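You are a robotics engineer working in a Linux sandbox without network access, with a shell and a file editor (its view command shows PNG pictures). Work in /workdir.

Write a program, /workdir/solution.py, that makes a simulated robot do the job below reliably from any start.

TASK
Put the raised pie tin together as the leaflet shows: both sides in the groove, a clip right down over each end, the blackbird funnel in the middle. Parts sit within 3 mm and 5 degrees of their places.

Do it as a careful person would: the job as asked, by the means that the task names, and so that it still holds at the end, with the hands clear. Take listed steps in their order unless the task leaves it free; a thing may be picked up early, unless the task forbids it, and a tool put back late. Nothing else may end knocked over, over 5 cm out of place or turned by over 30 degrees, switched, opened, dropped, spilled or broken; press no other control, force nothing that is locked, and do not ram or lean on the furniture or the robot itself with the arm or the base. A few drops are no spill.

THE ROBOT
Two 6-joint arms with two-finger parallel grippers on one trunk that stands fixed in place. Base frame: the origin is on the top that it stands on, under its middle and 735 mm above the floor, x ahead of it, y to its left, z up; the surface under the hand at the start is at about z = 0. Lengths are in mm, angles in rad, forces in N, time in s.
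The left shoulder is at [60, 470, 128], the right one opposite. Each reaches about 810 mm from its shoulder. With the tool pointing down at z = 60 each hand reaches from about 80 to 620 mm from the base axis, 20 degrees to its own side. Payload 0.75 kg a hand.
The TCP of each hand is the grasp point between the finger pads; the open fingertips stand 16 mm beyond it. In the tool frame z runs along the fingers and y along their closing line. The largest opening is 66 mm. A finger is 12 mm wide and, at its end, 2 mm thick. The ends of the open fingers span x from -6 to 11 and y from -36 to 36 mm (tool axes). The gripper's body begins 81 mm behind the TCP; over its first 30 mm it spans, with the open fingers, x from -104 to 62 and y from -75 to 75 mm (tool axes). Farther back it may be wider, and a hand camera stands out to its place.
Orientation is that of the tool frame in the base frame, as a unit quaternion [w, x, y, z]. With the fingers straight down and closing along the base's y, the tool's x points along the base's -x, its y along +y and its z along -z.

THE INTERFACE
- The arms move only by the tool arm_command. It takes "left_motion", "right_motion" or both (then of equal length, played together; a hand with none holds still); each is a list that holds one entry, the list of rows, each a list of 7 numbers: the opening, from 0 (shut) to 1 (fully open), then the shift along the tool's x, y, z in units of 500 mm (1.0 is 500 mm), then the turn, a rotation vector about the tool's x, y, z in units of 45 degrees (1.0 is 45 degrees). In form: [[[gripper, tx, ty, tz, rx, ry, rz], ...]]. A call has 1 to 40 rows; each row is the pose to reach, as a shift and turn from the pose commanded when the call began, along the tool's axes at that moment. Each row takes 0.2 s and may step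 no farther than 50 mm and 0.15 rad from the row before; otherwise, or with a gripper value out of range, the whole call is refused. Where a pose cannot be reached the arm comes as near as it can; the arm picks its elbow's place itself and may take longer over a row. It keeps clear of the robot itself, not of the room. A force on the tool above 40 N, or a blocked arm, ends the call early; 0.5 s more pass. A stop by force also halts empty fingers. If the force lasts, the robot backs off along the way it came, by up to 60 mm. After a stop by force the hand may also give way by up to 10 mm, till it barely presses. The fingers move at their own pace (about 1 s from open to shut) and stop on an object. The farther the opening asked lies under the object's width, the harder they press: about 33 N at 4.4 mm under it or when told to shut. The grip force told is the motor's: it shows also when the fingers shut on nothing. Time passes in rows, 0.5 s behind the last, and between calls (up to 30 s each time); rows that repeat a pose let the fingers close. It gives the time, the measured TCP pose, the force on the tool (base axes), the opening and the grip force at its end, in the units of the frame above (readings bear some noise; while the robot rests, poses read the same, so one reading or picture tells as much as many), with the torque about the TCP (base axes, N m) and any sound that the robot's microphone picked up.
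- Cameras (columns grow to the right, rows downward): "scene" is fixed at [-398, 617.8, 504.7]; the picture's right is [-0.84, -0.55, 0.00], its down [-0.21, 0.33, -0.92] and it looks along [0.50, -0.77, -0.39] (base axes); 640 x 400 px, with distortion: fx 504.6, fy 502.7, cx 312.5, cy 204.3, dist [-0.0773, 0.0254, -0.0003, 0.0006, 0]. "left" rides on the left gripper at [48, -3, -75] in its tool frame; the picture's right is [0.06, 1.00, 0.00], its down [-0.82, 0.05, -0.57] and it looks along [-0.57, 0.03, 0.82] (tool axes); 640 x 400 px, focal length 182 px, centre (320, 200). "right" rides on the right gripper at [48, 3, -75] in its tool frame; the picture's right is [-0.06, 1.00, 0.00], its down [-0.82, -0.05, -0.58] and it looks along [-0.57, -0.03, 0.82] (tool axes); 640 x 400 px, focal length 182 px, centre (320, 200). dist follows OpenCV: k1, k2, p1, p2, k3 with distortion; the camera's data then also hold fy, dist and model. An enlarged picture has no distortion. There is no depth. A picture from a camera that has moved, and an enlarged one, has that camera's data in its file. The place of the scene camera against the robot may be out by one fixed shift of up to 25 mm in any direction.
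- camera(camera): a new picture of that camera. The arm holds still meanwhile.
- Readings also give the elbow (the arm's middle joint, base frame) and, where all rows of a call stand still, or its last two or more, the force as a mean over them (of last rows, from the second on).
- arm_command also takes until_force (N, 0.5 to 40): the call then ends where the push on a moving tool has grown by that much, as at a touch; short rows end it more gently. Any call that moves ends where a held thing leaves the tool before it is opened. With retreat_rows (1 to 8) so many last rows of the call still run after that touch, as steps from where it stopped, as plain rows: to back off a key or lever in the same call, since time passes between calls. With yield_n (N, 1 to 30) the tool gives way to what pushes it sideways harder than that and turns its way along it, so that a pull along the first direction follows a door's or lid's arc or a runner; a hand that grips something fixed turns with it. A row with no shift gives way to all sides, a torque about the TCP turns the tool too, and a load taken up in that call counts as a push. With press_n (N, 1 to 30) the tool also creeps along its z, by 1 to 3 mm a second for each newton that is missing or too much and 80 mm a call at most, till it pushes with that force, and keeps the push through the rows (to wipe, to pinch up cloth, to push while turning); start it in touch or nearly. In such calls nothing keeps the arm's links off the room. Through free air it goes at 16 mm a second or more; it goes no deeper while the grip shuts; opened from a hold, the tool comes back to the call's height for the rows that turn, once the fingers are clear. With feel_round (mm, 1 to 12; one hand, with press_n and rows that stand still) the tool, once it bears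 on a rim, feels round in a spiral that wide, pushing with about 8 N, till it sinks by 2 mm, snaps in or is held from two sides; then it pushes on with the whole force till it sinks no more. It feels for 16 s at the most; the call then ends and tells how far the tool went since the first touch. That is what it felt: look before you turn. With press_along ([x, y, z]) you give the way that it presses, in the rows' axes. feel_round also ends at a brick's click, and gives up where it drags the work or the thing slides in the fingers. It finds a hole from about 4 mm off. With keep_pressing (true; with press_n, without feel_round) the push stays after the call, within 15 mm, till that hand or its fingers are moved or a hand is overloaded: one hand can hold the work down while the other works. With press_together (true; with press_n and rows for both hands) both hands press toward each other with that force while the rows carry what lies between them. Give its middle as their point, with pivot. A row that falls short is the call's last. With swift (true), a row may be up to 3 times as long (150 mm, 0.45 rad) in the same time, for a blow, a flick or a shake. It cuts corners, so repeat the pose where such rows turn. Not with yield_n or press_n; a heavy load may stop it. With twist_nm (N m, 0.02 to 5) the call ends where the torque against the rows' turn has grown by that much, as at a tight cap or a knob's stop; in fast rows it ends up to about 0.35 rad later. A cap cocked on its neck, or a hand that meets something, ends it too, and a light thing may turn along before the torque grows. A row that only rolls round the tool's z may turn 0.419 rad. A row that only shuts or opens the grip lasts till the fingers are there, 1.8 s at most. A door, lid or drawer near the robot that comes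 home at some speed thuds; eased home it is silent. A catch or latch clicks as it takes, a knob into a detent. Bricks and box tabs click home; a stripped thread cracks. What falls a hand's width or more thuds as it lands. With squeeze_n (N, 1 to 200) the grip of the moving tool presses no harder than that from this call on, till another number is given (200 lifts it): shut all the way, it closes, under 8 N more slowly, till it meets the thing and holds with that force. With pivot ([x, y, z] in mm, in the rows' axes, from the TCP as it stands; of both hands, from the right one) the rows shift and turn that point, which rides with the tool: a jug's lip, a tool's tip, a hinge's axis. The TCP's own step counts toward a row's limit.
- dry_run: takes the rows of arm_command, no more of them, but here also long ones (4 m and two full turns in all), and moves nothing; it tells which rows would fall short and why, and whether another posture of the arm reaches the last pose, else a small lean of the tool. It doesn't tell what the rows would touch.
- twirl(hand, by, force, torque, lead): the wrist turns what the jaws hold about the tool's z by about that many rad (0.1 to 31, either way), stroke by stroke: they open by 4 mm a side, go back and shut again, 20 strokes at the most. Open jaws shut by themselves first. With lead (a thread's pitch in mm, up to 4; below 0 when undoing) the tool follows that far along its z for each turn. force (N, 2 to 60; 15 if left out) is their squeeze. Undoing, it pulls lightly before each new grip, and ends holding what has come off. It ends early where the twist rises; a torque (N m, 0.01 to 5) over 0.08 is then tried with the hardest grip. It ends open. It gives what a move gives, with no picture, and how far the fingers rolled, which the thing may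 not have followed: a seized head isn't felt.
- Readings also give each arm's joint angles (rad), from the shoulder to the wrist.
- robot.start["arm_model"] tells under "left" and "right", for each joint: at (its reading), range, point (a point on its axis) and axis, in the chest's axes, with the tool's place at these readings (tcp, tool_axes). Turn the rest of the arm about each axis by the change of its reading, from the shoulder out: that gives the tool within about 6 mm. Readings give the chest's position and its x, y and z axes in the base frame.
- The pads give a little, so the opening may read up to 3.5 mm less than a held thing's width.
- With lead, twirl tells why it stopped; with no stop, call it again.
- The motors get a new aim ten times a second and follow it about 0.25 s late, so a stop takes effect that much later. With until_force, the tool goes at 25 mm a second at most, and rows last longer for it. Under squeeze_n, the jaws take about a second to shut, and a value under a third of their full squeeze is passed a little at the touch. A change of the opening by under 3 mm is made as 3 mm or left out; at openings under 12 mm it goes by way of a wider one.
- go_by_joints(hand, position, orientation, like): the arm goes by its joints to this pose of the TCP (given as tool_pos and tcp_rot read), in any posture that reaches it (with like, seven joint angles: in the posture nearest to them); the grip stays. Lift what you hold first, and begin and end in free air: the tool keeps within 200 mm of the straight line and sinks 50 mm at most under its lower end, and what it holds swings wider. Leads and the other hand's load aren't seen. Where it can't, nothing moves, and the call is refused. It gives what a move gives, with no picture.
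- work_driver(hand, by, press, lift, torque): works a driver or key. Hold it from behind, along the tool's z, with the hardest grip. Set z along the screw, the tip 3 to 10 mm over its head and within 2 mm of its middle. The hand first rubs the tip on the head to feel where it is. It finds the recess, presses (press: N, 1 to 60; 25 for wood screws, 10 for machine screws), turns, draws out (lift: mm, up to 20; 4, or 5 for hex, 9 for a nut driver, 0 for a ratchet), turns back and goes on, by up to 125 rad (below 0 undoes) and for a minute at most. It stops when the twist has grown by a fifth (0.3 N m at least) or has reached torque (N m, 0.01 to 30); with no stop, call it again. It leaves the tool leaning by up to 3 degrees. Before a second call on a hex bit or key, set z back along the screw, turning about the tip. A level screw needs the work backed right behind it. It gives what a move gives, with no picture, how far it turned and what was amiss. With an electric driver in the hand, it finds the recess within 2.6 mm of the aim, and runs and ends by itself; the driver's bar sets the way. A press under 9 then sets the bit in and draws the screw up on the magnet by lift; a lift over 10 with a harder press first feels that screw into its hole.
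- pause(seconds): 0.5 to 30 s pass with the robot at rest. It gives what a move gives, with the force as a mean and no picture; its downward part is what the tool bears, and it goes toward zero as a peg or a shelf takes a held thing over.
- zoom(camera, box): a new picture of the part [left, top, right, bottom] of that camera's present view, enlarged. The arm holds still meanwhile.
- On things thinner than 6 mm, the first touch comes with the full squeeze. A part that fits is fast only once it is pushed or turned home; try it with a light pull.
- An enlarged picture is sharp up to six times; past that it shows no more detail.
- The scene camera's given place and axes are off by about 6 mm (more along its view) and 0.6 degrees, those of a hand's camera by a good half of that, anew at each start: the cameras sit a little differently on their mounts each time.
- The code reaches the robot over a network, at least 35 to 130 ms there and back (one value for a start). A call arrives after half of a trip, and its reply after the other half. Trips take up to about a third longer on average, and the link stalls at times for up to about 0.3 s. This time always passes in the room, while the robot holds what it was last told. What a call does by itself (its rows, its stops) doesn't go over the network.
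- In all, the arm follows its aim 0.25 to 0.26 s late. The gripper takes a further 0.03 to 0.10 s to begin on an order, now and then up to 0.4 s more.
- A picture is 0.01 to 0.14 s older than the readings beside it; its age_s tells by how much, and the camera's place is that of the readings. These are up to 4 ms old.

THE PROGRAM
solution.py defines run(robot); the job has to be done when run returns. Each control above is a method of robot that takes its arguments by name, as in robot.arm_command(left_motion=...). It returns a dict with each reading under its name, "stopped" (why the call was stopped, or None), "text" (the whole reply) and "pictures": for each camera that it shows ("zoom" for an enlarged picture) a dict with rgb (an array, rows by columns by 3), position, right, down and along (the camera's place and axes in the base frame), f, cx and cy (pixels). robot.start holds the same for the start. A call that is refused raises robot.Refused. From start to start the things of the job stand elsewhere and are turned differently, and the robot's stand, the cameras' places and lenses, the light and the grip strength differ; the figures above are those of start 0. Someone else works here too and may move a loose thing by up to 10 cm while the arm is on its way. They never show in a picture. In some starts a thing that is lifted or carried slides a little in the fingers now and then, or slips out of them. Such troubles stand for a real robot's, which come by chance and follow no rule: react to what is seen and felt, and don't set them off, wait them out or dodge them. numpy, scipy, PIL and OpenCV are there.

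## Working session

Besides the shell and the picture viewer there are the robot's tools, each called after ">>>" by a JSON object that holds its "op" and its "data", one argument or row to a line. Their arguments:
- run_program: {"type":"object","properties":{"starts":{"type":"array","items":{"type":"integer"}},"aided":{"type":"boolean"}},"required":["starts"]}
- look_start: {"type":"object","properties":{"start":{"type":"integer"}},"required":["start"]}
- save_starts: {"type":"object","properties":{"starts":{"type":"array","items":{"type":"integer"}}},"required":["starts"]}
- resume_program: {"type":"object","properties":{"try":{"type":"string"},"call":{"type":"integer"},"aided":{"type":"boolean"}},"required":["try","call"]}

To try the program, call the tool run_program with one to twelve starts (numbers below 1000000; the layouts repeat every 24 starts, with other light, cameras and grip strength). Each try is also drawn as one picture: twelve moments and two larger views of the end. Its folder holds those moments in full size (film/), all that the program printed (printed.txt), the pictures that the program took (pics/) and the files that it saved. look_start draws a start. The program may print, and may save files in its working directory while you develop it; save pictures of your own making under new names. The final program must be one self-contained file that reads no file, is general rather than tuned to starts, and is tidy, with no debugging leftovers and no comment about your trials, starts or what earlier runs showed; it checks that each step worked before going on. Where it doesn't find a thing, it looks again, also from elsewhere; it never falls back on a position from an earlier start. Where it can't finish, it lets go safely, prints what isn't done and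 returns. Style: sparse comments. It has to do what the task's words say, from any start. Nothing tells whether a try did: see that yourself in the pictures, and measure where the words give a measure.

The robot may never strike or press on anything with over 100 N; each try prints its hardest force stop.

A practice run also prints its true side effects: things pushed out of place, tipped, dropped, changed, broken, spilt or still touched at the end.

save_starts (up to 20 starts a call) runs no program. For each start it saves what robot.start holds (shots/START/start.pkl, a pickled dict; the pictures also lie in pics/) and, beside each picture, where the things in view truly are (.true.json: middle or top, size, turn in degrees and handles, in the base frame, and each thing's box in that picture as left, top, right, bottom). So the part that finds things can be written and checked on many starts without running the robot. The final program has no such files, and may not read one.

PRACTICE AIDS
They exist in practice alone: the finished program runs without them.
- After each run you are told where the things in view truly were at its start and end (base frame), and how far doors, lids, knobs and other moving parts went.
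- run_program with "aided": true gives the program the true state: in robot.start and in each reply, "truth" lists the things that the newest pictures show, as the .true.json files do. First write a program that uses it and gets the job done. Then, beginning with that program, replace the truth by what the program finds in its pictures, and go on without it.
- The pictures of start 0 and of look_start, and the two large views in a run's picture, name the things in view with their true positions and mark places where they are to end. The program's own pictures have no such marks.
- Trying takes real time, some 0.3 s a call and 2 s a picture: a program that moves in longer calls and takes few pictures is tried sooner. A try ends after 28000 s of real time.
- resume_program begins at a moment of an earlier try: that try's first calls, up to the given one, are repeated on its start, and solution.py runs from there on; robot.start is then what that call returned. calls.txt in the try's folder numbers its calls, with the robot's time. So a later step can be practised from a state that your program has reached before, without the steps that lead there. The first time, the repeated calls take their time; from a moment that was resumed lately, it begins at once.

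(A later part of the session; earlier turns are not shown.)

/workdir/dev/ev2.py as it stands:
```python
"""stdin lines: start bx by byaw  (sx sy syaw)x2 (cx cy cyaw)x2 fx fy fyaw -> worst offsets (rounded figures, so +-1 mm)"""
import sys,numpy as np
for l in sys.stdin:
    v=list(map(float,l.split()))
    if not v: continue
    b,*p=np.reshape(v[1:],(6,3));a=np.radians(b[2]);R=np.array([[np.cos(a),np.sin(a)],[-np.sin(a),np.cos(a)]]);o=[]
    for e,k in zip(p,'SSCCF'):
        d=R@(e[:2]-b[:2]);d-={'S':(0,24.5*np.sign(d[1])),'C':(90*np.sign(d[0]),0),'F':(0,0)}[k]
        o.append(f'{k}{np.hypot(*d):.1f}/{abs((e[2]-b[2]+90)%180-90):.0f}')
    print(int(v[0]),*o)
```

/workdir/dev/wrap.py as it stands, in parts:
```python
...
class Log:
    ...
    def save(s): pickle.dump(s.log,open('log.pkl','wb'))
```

View /workdir/dev/last514.png

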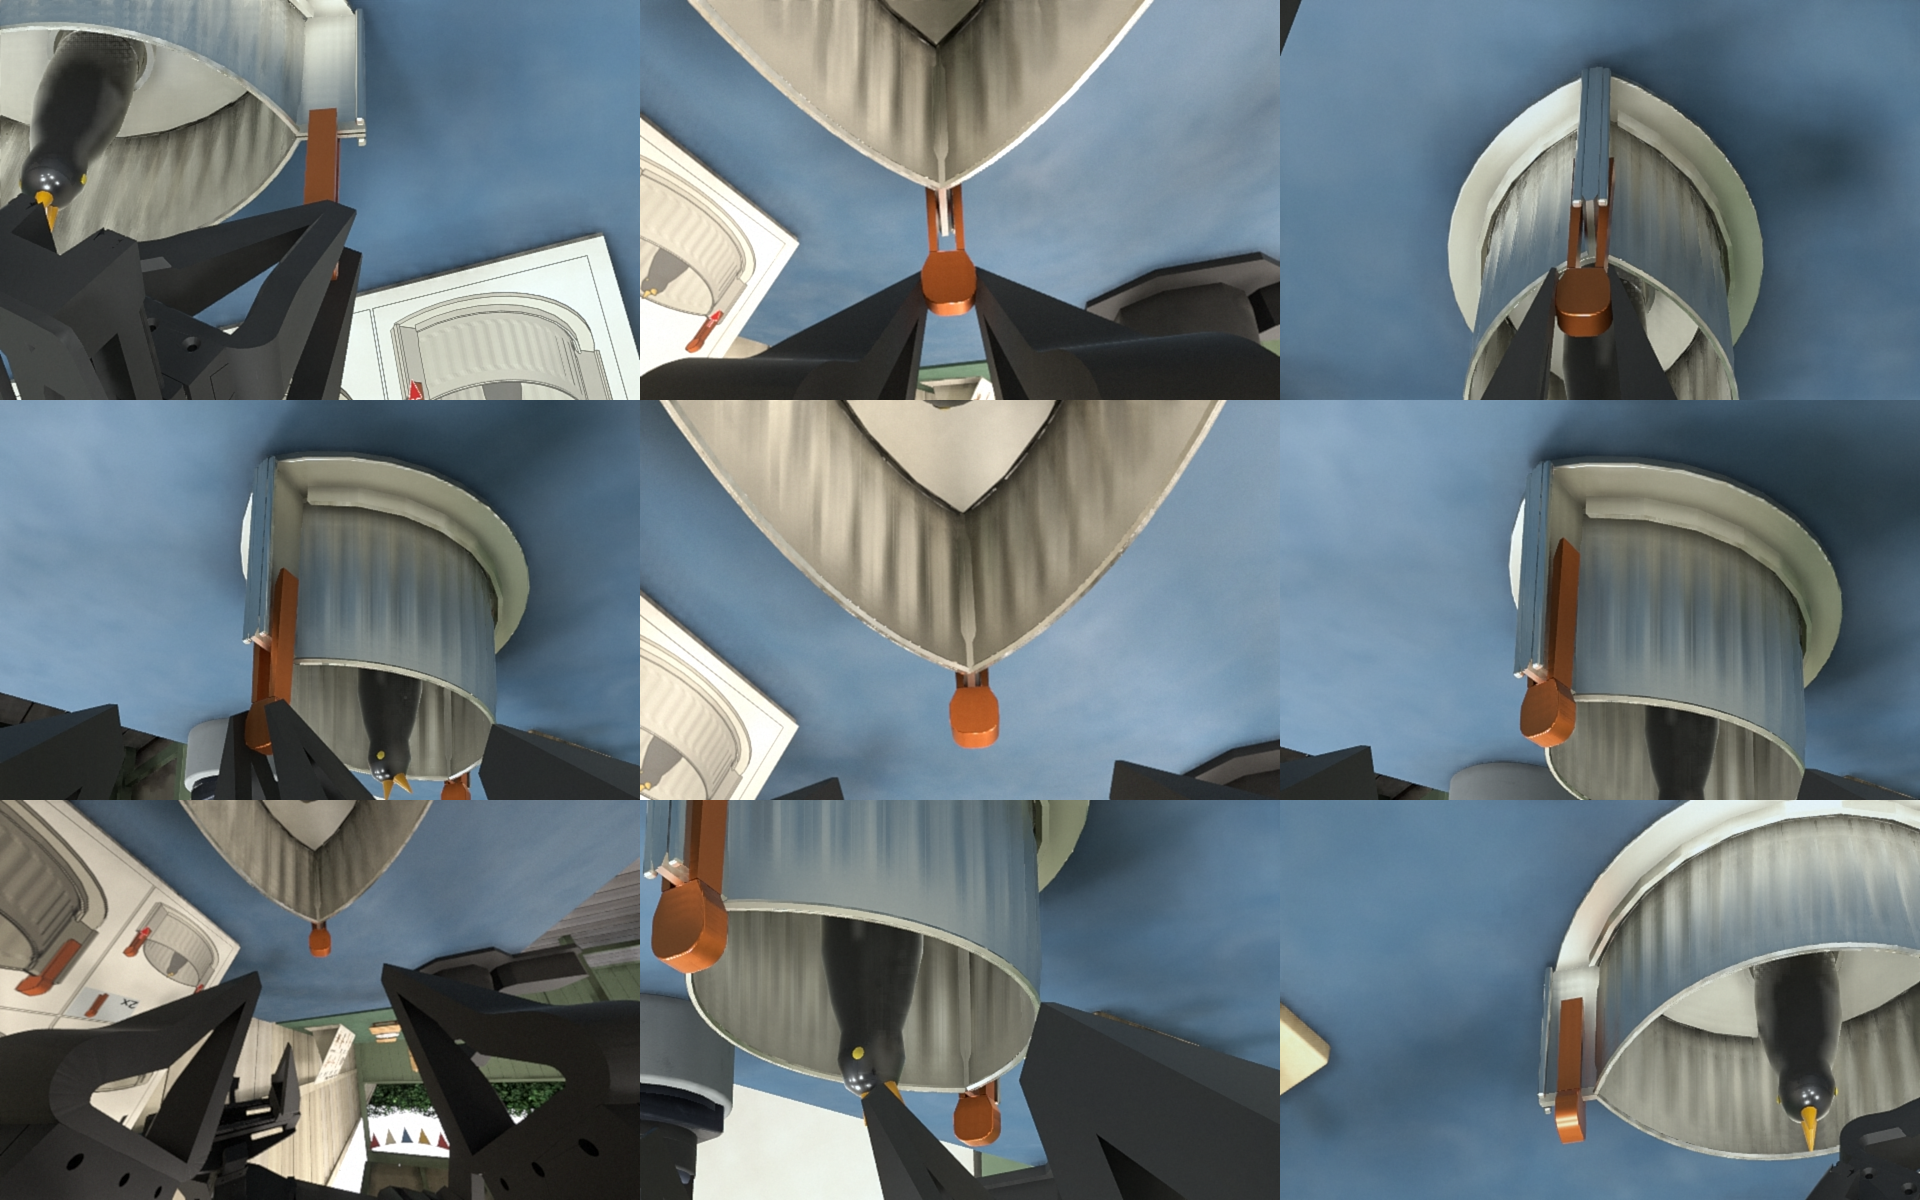

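View /workdir/runs/039_start514/film.png

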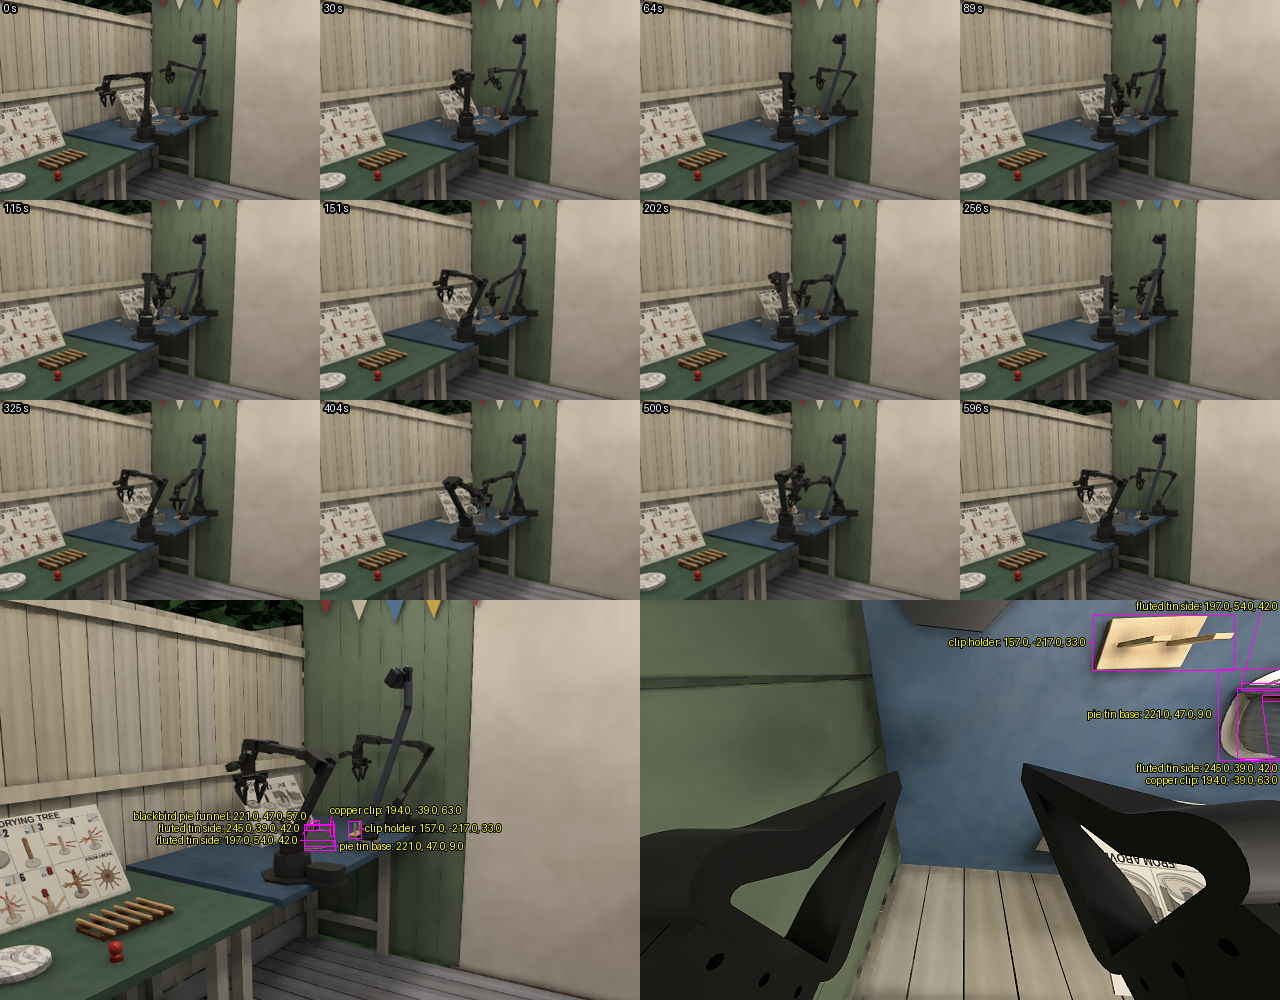

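```bash
cd /workdir && ls -la runs/039_start512 && find runs/039_start512 -type f ! -name '*.png' | grep -v pics/ ; ls runs/039_start512/pics | grep -i true | head; for s in 512 513 514 515 516 517 518 519 520 521 522 523; do echo "== $s"; cat runs/039_start$s/printed.txt; done; ls -lt dev | head
```

```text
total 1624
drwxr-xr-x   4 agent agent    4096 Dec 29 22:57 .
drwxr-xr-x 260 agent agent   12288 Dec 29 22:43 ..
-rw-r--r--   1 agent agent    6174 Jan  1  1970 calls.txt
drwxr-xr-x   2 agent agent    4096 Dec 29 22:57 film
-rw-r--r--   1 agent agent 1527832 Jan  1  1970 film.png
drwxr-xr-x   2 agent agent    4096 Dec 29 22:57 pics
-rw-r--r--   1 agent agent       0 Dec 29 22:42 printed.txt
-rw-r--r--   1 agent agent   97870 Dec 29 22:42 solution.py
runs/039_start512/calls.txt
runs/039_start512/solution.py
runs/039_start512/printed.txt
== 512
== 513
== 514
== 515
== 516
the first side: the side isn't where it was
== 517
== 518
== 519
== 520
== 521
the first side: the side isn't where it was
== 522
== 523
the funnel: the base isn't where it was
total 351824
-rw-r--r-- 1 agent agent   2665004 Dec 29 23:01 last514.png
-rw-r--r-- 1 agent agent     97870 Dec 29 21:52 solution_038.py
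-rw-r--r-- 1 agent agent       993 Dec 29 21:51 fy.py
-rw-r--r-- 1 agent agent       423 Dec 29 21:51 mv.py
drwxr-xr-x 2 agent agent      4096 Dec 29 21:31 __pycache__
-rw-r--r-- 1 agent agent      2610 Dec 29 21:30 devrun.py
-rw-r--r-- 1 agent agent       130 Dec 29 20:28 plan.json
-rw-r--r-- 1 agent agent       582 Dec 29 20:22 j1.py
-rw-r--r-- 1 agent agent      1174 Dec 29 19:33 d31.py
```

>>> {"op": "run_program", "data": {
  "starts": [612,613,614,615,616,617,618,619,620,621,622,623]
}}

```text
start 612: the program ran to its end; ended at 538 s after 285 calls; force stops 0; side effects: none; picture: runs/040_start612/film.png
truly, at the start (base frame, mm): pie tin base middle [181.0, 20.0, 9.0], turned -81.0 degrees; fluted tin side middle [143.0, 312.0, 38.0], turned 64.0 degrees; fluted tin side middle [270.0, -203.0, 38.0], turned -175.0 degrees; copper clip middle [31.0, -119.0, 50.0], turned -90.0 degrees; copper clip middle [31.0, -179.0, 50.0], turned -90.0 degrees; blackbird pie funnel middle [13.0, 228.0, 46.0], turned 2.0 degrees; leaflet middle [439.0, 144.0, 133.0], turned -96.0 degrees; clip holder middle [31.0, -149.0, 33.0], turned -90.0 degrees
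truly, at the end (base frame, mm): pie tin base middle [181.0, 20.0, 9.0], turned -81.0 degrees; fluted tin side middle [206.0, 25.0, 42.0], turned -80.0 degrees; fluted tin side middle [157.0, 17.0, 42.0], turned 100.0 degrees; copper clip middle [167.0, 111.0, 63.0], turned -80.0 degrees; copper clip middle [197.0, -67.0, 63.0], turned -81.0 degrees; blackbird pie funnel middle [181.0, 20.0, 57.0], turned 100.0 degrees; leaflet middle [439.0, 144.0, 133.0], turned -96.0 degrees; clip holder middle [31.0, -149.0, 33.0], turned -89.0 degrees

start 613: the program ran to its end; ended at 561 s after 285 calls; force stops 0; side effects: none; picture: runs/040_start613/film.png
truly, at the start (base frame, mm): pie tin base middle [187.0, -70.0, 9.0], turned -77.0 degrees; fluted tin side middle [264.0, 298.0, 38.0], turned 170.0 degrees; fluted tin side middle [250.0, -319.0, 38.0], turned -98.0 degrees; copper clip middle [105.0, -253.0, 50.0], turned -88.0 degrees; copper clip middle [107.0, -313.0, 50.0], turned -88.0 degrees; blackbird pie funnel middle [57.0, 89.0, 46.0], turned -71.0 degrees; leaflet middle [472.0, -125.0, 133.0], turned -93.0 degrees; clip holder middle [106.0, -283.0, 33.0], turned -88.0 degrees
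truly, at the end (base frame, mm): pie tin base middle [188.0, -71.0, 9.0], turned -77.0 degrees; fluted tin side middle [164.0, -76.0, 42.0], turned 103.0 degrees; fluted tin side middle [212.0, -65.0, 42.0], turned -77.0 degrees; copper clip middle [168.0, 15.0, 63.0], turned -78.0 degrees; copper clip middle [208.0, -158.0, 63.0], turned -77.0 degrees; blackbird pie funnel middle [188.0, -71.0, 57.0], turned -77.0 degrees; clip holder middle [105.0, -282.0, 33.0], turned -87.0 degrees; leaflet middle [472.0, -125.0, 133.0], turned -93.0 degrees

start 614: the program ran to its end; ended at 570 s after 302 calls; force stops 0; side effects: none; picture: runs/040_start614/film.png
truly, at the start (base frame, mm): pie tin base middle [229.0, -86.0, 9.0], turned -100.0 degrees; fluted tin side middle [238.0, 274.0, 38.0], turned -12.0 degrees; fluted tin side middle [401.0, -360.0, 38.0], turned -18.0 degrees; copper clip middle [40.0, -189.0, 50.0], turned -116.0 degrees; copper clip middle [14.0, -243.0, 50.0], turned -116.0 degrees; blackbird pie funnel middle [224.0, 131.0, 46.0], turned 157.0 degrees; clip holder middle [27.0, -216.0, 33.0], turned -116.0 degrees
truly, at the end (base frame, mm): pie tin base middle [230.0, -88.0, 9.0], turned -100.0 degrees; fluted tin side middle [205.0, -84.0, 42.0], turned 80.0 degrees; fluted tin side middle [254.0, -92.0, 42.0], turned -100.0 degrees; copper clip middle [214.0, -176.0, 63.0], turned -101.0 degrees; copper clip middle [245.0, 1.0, 63.0], turned -100.0 degrees; blackbird pie funnel middle [230.0, -87.0, 57.0], turned 79.0 degrees; clip holder middle [27.0, -217.0, 33.0], turned -116.0 degrees

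start 615: the program ran to its end; ended at 641 s after 318 calls; force stops 0; side effects: none; picture: runs/040_start615/film.png
truly, at the start (base frame, mm): pie tin base middle [179.0, 4.0, 9.0], turned 85.0 degrees; fluted tin side middle [339.0, 322.0, 38.0], turned -14.0 degrees; fluted tin side middle [258.0, -249.0, 38.0], turned -97.0 degrees; copper clip middle [71.0, -257.0, 50.0], turned -114.0 degrees; blackbird pie funnel middle [173.0, 187.0, 46.0], turned 103.0 degrees; clip holder middle [83.0, -229.0, 33.0], turned -114.0 degrees; leaflet middle [483.0, -93.0, 133.0], turned -76.0 degrees
truly, at the end (base frame, mm): pie tin base middle [180.0, 5.0, 9.0], turned 85.0 degrees; fluted tin side middle [204.0, 2.0, 42.0], turned -96.0 degrees; fluted tin side middle [155.0, 7.0, 42.0], turned 84.0 degrees; copper clip middle [188.0, 95.0, 63.0], turned -96.0 degrees; copper clip middle [170.0, -84.0, 63.0], turned -96.0 degrees; blackbird pie funnel middle [180.0, 4.0, 57.0], turned -95.0 degrees; clip holder middle [82.0, -228.0, 33.0], turned -113.0 degrees; leaflet middle [483.0, -93.0, 133.0], turned -76.0 degrees
the first side: the side isn't where it was
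the second side: the side hangs too low

start 616: the program ran to its end; ended at 538 s after 287 calls; force stops 0; side effects: none; picture: runs/040_start616/film.png
truly, at the start (base frame, mm): pie tin base middle [191.0, -46.0, 9.0], turned 100.0 degrees; fluted tin side middle [234.0, 306.0, 38.0], turned 101.0 degrees; fluted tin side middle [235.0, -363.0, 38.0], turned 163.0 degrees; copper clip middle [30.0, -221.0, 50.0], turned -79.0 degrees; copper clip middle [42.0, -280.0, 50.0], turned -79.0 degrees; blackbird pie funnel middle [-20.0, 177.0, 46.0], turned -146.0 degrees; leaflet middle [435.0, 14.0, 133.0], turned -81.0 degrees; clip holder middle [36.0, -251.0, 33.0], turned -79.0 degrees
truly, at the end (base frame, mm): pie tin base middle [191.0, -46.0, 9.0], turned 100.0 degrees; fluted tin side middle [167.0, -50.0, 42.0], turned 100.0 degrees; fluted tin side middle [216.0, -42.0, 42.0], turned -80.0 degrees; copper clip middle [176.0, 43.0, 63.0], turned -80.0 degrees; copper clip middle [207.0, -135.0, 63.0], turned -80.0 degrees; blackbird pie funnel middle [192.0, -46.0, 57.0], turned -82.0 degrees; clip holder middle [36.0, -251.0, 33.0], turned -80.0 degrees

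start 617: the program ran to its end; ended at 526 s after 279 calls; force stops 0; side effects: none; picture: runs/040_start617/film.png
truly, at the start (base frame, mm): pie tin base middle [253.0, 63.0, 9.0], turned 88.0 degrees; fluted tin side middle [333.0, 355.0, 38.0], turned 47.0 degrees; fluted tin side middle [283.0, -281.0, 38.0], turned -100.0 degrees; copper clip middle [124.0, -118.0, 50.0], turned -64.0 degrees; copper clip middle [150.0, -172.0, 50.0], turned -64.0 degrees; blackbird pie funnel middle [158.0, 238.0, 46.0], turned 21.0 degrees; leaflet middle [495.0, -67.0, 133.0], turned -103.0 degrees; clip holder middle [137.0, -145.0, 33.0], turned -64.0 degrees
truly, at the end (base frame, mm): pie tin base middle [253.0, 61.0, 9.0], turned 88.0 degrees; fluted tin side middle [229.0, 62.0, 42.0], turned 87.0 degrees; fluted tin side middle [278.0, 60.0, 42.0], turned -93.0 degrees; copper clip middle [258.0, 151.0, 63.0], turned -93.0 degrees; copper clip middle [249.0, -28.0, 63.0], turned -93.0 degrees; blackbird pie funnel middle [253.0, 61.0, 57.0], turned 87.0 degrees; clip holder middle [137.0, -145.0, 33.0], turned -64.0 degrees

start 618: the program ran to its end; ended at 625 s after 339 calls; force stops 0; side effects: none; picture: runs/040_start618/film.png
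truly, at the start (base frame, mm): pie tin base middle [189.0, -15.0, 9.0], turned -102.0 degrees; fluted tin side middle [275.0, 274.0, 38.0], turned -106.0 degrees; fluted tin side middle [260.0, -335.0, 38.0], turned 110.0 degrees; copper clip middle [43.0, -165.0, 50.0], turned -77.0 degrees; copper clip middle [57.0, -224.0, 50.0], turned -77.0 degrees; blackbird pie funnel middle [95.0, 243.0, 46.0], turned -141.0 degrees; leaflet middle [500.0, 67.0, 133.0], turned -102.0 degrees; clip holder middle [50.0, -194.0, 33.0], turned -77.0 degrees
truly, at the end (base frame, mm): pie tin base middle [189.0, -15.0, 9.0], turned -102.0 degrees; fluted tin side middle [165.0, -10.0, 42.0], turned 78.0 degrees; fluted tin side middle [214.0, -20.0, 42.0], turned -102.0 degrees; copper clip middle [170.0, -102.0, 63.0], turned -103.0 degrees; copper clip middle [209.0, 73.0, 63.0], turned -103.0 degrees; blackbird pie funnel middle [189.0, -15.0, 57.0], turned 75.0 degrees; clip holder middle [50.0, -195.0, 33.0], turned -77.0 degrees

start 619: the program ran to its end; ended at 553 s after 296 calls; force stops 0; side effects: none; picture: runs/040_start619/film.png
truly, at the start (base frame, mm): pie tin base middle [188.0, 49.0, 9.0], turned 15.0 degrees; fluted tin side middle [272.0, 196.0, 38.0], turned 7.0 degrees; fluted tin side middle [242.0, -255.0, 38.0], turned 111.0 degrees; copper clip middle [46.0, -132.0, 50.0], turned -87.0 degrees; copper clip middle [49.0, -192.0, 50.0], turned -87.0 degrees; blackbird pie funnel middle [50.0, 177.0, 46.0], turned -157.0 degrees; clip holder middle [47.0, -162.0, 33.0], turned -87.0 degrees
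truly, at the end (base frame, mm): pie tin base middle [217.0, -15.0, 9.0], turned 15.0 degrees; fluted tin side middle [211.0, 9.0, 42.0], turned 15.0 degrees; fluted tin side middle [224.0, -39.0, 42.0], turned -165.0 degrees; copper clip middle [131.0, -38.0, 63.0], turned -164.0 degrees; copper clip middle [304.0, 8.0, 63.0], turned 15.0 degrees; blackbird pie funnel middle [218.0, -15.0, 57.0], turned -164.0 degrees; clip holder middle [48.0, -162.0, 33.0], turned -87.0 degrees
the funnel: the base isn't where it was

start 620: the program ran to its end; ended at 592 s after 295 calls; force stops 0; side effects: none; picture: runs/040_start620/film.png
truly, at the start (base frame, mm): pie tin base middle [186.0, -6.0, 9.0], turned 49.0 degrees; fluted tin side middle [106.0, 265.0, 38.0], turned 146.0 degrees; fluted tin side middle [290.0, -353.0, 38.0], turned 29.0 degrees; copper clip middle [32.0, -272.0, 50.0], turned -68.0 degrees; copper clip middle [55.0, -328.0, 50.0], turned -68.0 degrees; blackbird pie funnel middle [-5.0, -127.0, 46.0], turned -121.0 degrees; clip holder middle [44.0, -300.0, 33.0], turned -68.0 degrees; leaflet middle [437.0, -24.0, 133.0], turned -89.0 degrees
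truly, at the end (base frame, mm): pie tin base middle [187.0, -5.0, 9.0], turned 49.0 degrees; fluted tin side middle [206.0, -21.0, 42.0], turned -131.0 degrees; fluted tin side middle [168.0, 12.0, 42.0], turned 49.0 degrees; copper clip middle [127.0, -73.0, 63.0], turned -131.0 degrees; copper clip middle [246.0, 63.0, 63.0], turned 49.0 degrees; blackbird pie funnel middle [187.0, -4.0, 57.0], turned -132.0 degrees; clip holder middle [44.0, -300.0, 33.0], turned -68.0 degrees

start 621: the program ran to its end; ended at 564 s after 284 calls; force stops 0; side effects: none; picture: runs/040_start621/film.png
truly, at the start (base frame, mm): pie tin base middle [183.0, -56.0, 9.0], turned -84.0 degrees; fluted tin side middle [196.0, 315.0, 38.0], turned 30.0 degrees; fluted tin side middle [272.0, -340.0, 38.0], turned 92.0 degrees; copper clip middle [9.0, -188.0, 50.0], turned -85.0 degrees; copper clip middle [14.0, -248.0, 50.0], turned -85.0 degrees; blackbird pie funnel middle [120.0, 96.0, 46.0], turned 93.0 degrees; clip holder middle [11.0, -218.0, 33.0], turned -85.0 degrees; leaflet middle [486.0, 48.0, 133.0], turned -96.0 degrees
truly, at the end (base frame, mm): pie tin base middle [183.0, -56.0, 9.0], turned -84.0 degrees; fluted tin side middle [207.0, -53.0, 42.0], turned -84.0 degrees; fluted tin side middle [158.0, -59.0, 42.0], turned 96.0 degrees; copper clip middle [191.0, -147.0, 63.0], turned -84.0 degrees; copper clip middle [174.0, 32.0, 63.0], turned -84.0 degrees; blackbird pie funnel middle [183.0, -57.0, 57.0], turned 95.0 degrees; clip holder middle [12.0, -218.0, 33.0], turned -85.0 degrees

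start 622: the program ran to its end; ended at 646 s after 343 calls; force stops 0; side effects: none; picture: runs/040_start622/film.png
truly, at the start (base frame, mm): pie tin base middle [156.0, -37.0, 9.0], turned -77.0 degrees; fluted tin side middle [132.0, 197.0, 38.0], turned -84.0 degrees; fluted tin side middle [262.0, -287.0, 38.0], turned -100.0 degrees; copper clip middle [14.0, -102.0, 50.0], turned -94.0 degrees; copper clip middle [9.0, -162.0, 50.0], turned -94.0 degrees; blackbird pie funnel middle [-22.0, 130.0, 46.0], turned 39.0 degrees; leaflet middle [455.0, 61.0, 133.0], turned -83.0 degrees; clip holder middle [12.0, -132.0, 33.0], turned -94.0 degrees
truly, at the end (base frame, mm): pie tin base middle [156.0, -43.0, 9.0], turned -77.0 degrees; fluted tin side middle [180.0, -37.0, 42.0], turned -77.0 degrees; fluted tin side middle [132.0, -48.0, 42.0], turned 103.0 degrees; copper clip middle [137.0, 44.0, 63.0], turned -77.0 degrees; copper clip middle [176.0, -130.0, 63.0], turned -78.0 degrees; blackbird pie funnel middle [155.0, -43.0, 57.0], turned 102.0 degrees
the funnel: the funnel doesn't go in

start 623: the program ran to its end; ended at 589 s after 291 calls; force stops 0; side effects: none; picture: runs/040_start623/film.png
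truly, at the start (base frame, mm): pie tin base middle [203.0, 114.0, 9.0], turned 69.0 degrees; fluted tin side middle [300.0, 364.0, 38.0], turned -155.0 degrees; fluted tin side middle [260.0, -233.0, 38.0], turned 56.0 degrees; copper clip middle [69.0, -156.0, 50.0], turned -110.0 degrees; copper clip middle [49.0, -212.0, 50.0], turned -110.0 degrees; blackbird pie funnel middle [34.0, 315.0, 46.0], turned 6.0 degrees; leaflet middle [501.0, -12.0, 133.0], turned -80.0 degrees; clip holder middle [59.0, -184.0, 33.0], turned -110.0 degrees
truly, at the end (base frame, mm): pie tin base middle [203.0, 114.0, 9.0], turned 69.0 degrees; fluted tin side middle [180.0, 123.0, 42.0], turned 69.0 degrees; fluted tin side middle [226.0, 105.0, 42.0], turned -111.0 degrees; copper clip middle [236.0, 198.0, 63.0], turned 69.0 degrees; copper clip middle [172.0, 31.0, 63.0], turned -110.0 degrees; blackbird pie funnel middle [204.0, 113.0, 57.0], turned 70.0 degrees; clip holder middle [59.0, -184.0, 33.0], turned -109.0 degrees
```

```bash
cd /workdir && python3 dev/ev2.py <<'E'
612 181 20 -81 206 25 -80 157 17 100 167 111 -80 197 -67 -81 181 20 100
613 188 -71 -77 164 -76 103 212 -65 -77 168 15 -78 208 -158 -77 188 -71 -77
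614 230 -88 -100 205 -84 80 254 -92 -100 214 -176 -101 245 1 -100 230 -87 79
615 180 5 85 204 2 -96 155 7 84 188 95 -96 170 -84 -96 180 4 -95
616 191 -46 100 167 -50 100 216 -42 -80 176 43 -80 207 -135 -80 192 -46 -82
617 253 61 88 229 62 87 278 60 -93 258 151 -93 249 -28 -93 253 61 87
618 189 -15 -102 165 -10 78 214 -20 -102 170 -102 -103 209 73 -103 189 -15 75
619 217 -15 15 211 9 15 224 -39 -165 131 -38 -164 304 8 15 218 -15 -164
620 187 -5 49 206 -21 -131 168 12 49 127 -73 -131 246 63 49 187 -4 -132
621 183 -56 -84 207 -53 -84 158 -59 96 191 -147 -84 174 32 -84 183 -57 95
622 156 -43 -77 180 -37 -77 132 -48 103 137 44 -77 176 -130 -78 155 -43 102
623 203 114 69 180 123 69 226 105 -111 236 198 69 172 31 -110 204 113 70
E
cmp solution.py runs/040_start623/solution.py && echo unchanged
grep -nE "open\(|np\.load|pickle|truth|imwrite|\.save\(" solution.py; python3 -m py_compile solution.py && echo compiles; grep -c '#' solution.py; wc -l solution.py
cat runs/040_start619/calls.txt | head -50
```

```text
612 S1.4/1 S0.9/1 C2.1/1 C2.7/0 F0.0/1
613 S0.5/0 S0.5/0 C1.7/1 C0.7/0 F0.0/0
614 S0.9/0 S0.3/0 C0.7/1 C0.7/0 F1.0/1
615 S1.0/1 S0.6/1 C0.4/1 C2.3/1 F1.0/0
616 S0.3/0 S0.9/0 C0.7/0 C0.5/0 F1.0/2
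617 S0.5/1 S0.5/1 C1.9/1 C1.3/1 F0.0/1
618 S0.1/0 S1.0/0 C1.1/1 C1.3/1 F0.0/3
619 S0.5/0 S0.7/0 C1.0/1 C0.3/0 F1.0/1
620 S0.5/0 S1.1/0 C1.0/0 C0.1/0 F1.0/1
621 S0.6/0 S0.8/0 C2.1/0 C1.6/0 F1.0/1
622 S0.5/0 S0.5/0 C1.4/0 C0.7/1 F1.0/1
623 S0.3/0 S0.3/0 C0.7/0 C1.6/1 F1.4/1
unchanged
compiles
22
1992 solution.py
1 3.8 s arm_command
2 3.9 s camera
3 6.6 s arm_command
4 6.7 s camera
5 11.1 s arm_command
6 11.2 s camera
7 15.8 s arm_command
8 15.9 s camera
9 18.4 s arm_command
10 18.5 s camera
11 22.9 s arm_command
12 23.0 s camera
13 27.7 s arm_command
14 27.8 s camera
15 30.2 s arm_command
16 30.3 s camera
17 43.1 s arm_command
18 47.4 s arm_command
19 47.5 s camera
20 47.7 s zoom
21 48.0 s zoom
22 50.0 s arm_command
23 52.0 s arm_command
24 54.7 s arm_command
25 54.8 s zoom
26 57.5 s arm_command
27 57.6 s zoom
28 60.3 s arm_command
29 60.4 s zoom
30 62.4 s arm_command
31 64.2 s arm_command
32 66.6 s arm_command
33 66.7 s camera
34 70.6 s arm_command
35 73.2 s arm_command
36 76.6 s arm_command
37 76.7 s camera
38 82.6 s arm_command
39 82.7 s zoom
40 88.1 s arm_command
41 88.2 s camera
42 92.7 s arm_command
43 92.8 s camera
44 97.5 s arm_command
45 97.6 s camera
46 100.0 s arm_command
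47 100.1 s camera
48 105.0 s arm_command
49 108.2 s arm_command
50 111.0 s arm_command
```

View /workdir/runs/040_start619/film.png

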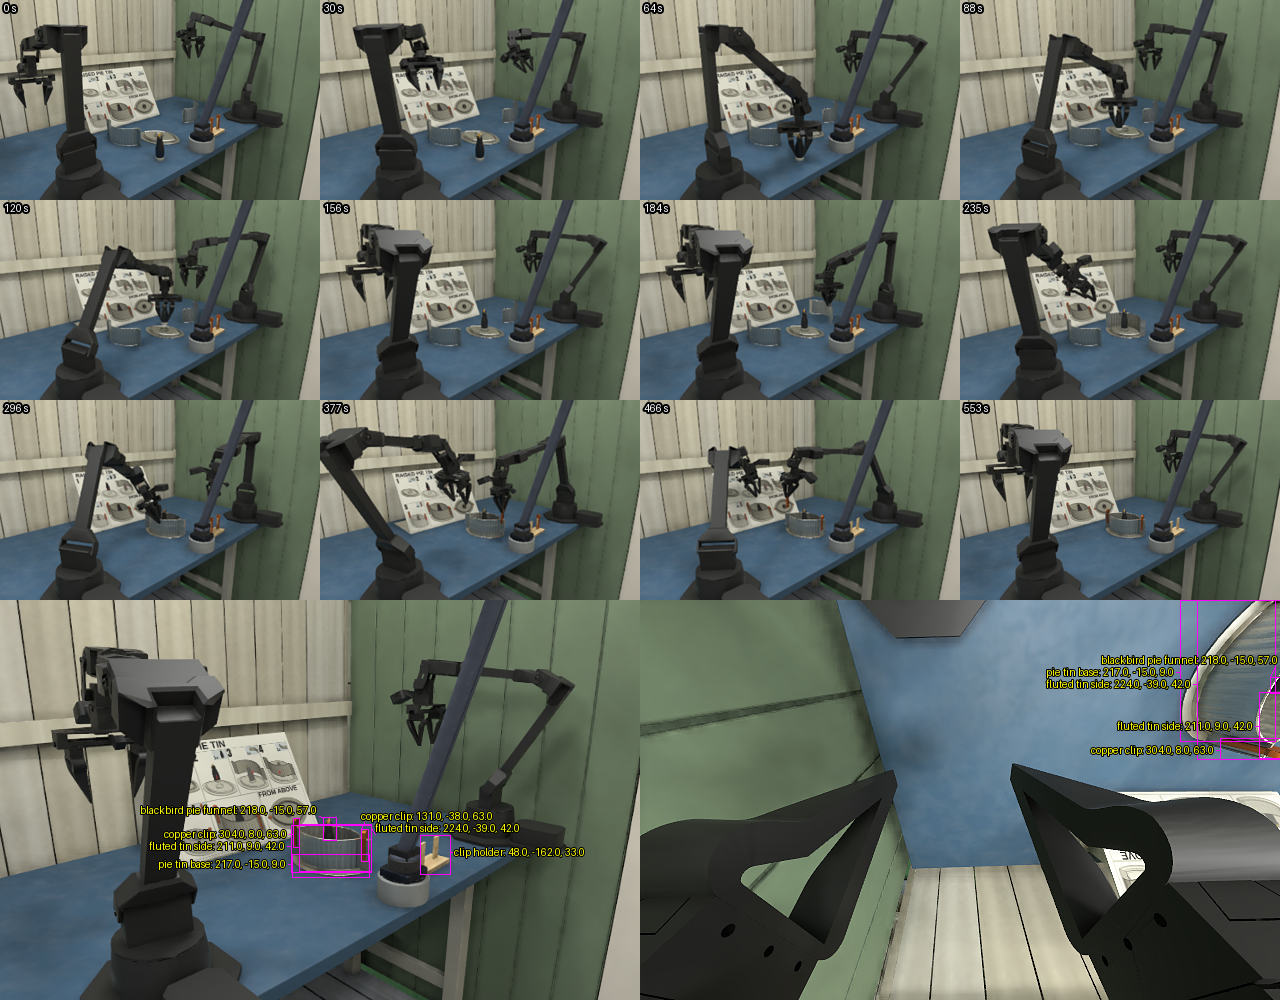

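```bash
cd /workdir && ls runs/040_start619/film runs/040_start622/film && python3 -c "
from PIL import Image
import glob
a=sorted(glob.glob('runs/040_start619/film/*.png'))[1:4]
b=sorted(glob.glob('runs/040_start622/film/*.png'))[2:5]
print(a,b)
W,H=640,400
im=Image.new('RGB',(W*3,H*2))
for i,f in enumerate(a+b):
    x=Image.open(f).convert('RGB');x.thumbnail((W,H));im.paste(x,((i%3)*W,(i//3)*H))
im.save('dev/chk040.png')
"
```

```text
runs/040_start619/film:
00_0s.png
01_30s.png
02_64s.png
03_88s.png
04_120s.png
05_156s.png
06_184s.png
07_235s.png
08_296s.png
09_377s.png
10_466s.png
11_553s.png

runs/040_start622/film:
00_0s.png
01_31s.png
02_64s.png
03_93s.png
04_121s.png
05_159s.png
06_210s.png
07_268s.png
08_341s.png
09_423s.png
10_527s.png
11_646s.png
['runs/040_start619/film/01_30s.png', 'runs/040_start619/film/02_64s.png', 'runs/040_start619/film/03_88s.png'] ['runs/040_start622/film/02_64s.png', 'runs/040_start622/film/03_93s.png', 'runs/040_start622/film/04_121s.png']
```

View /workdir/dev/chk040.png

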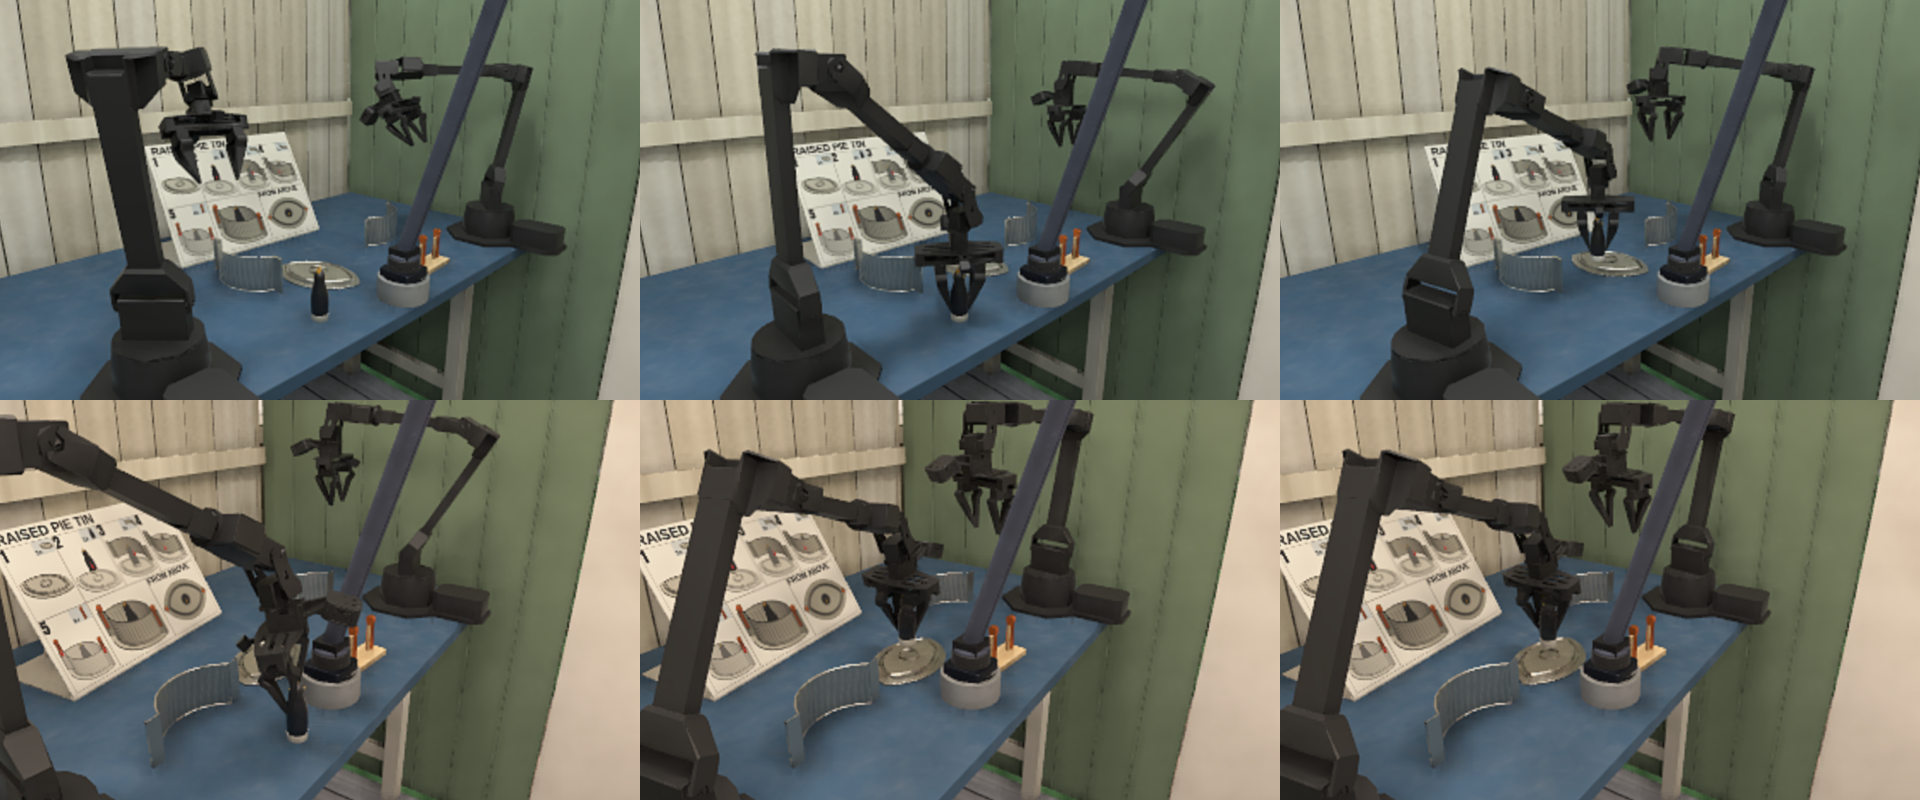

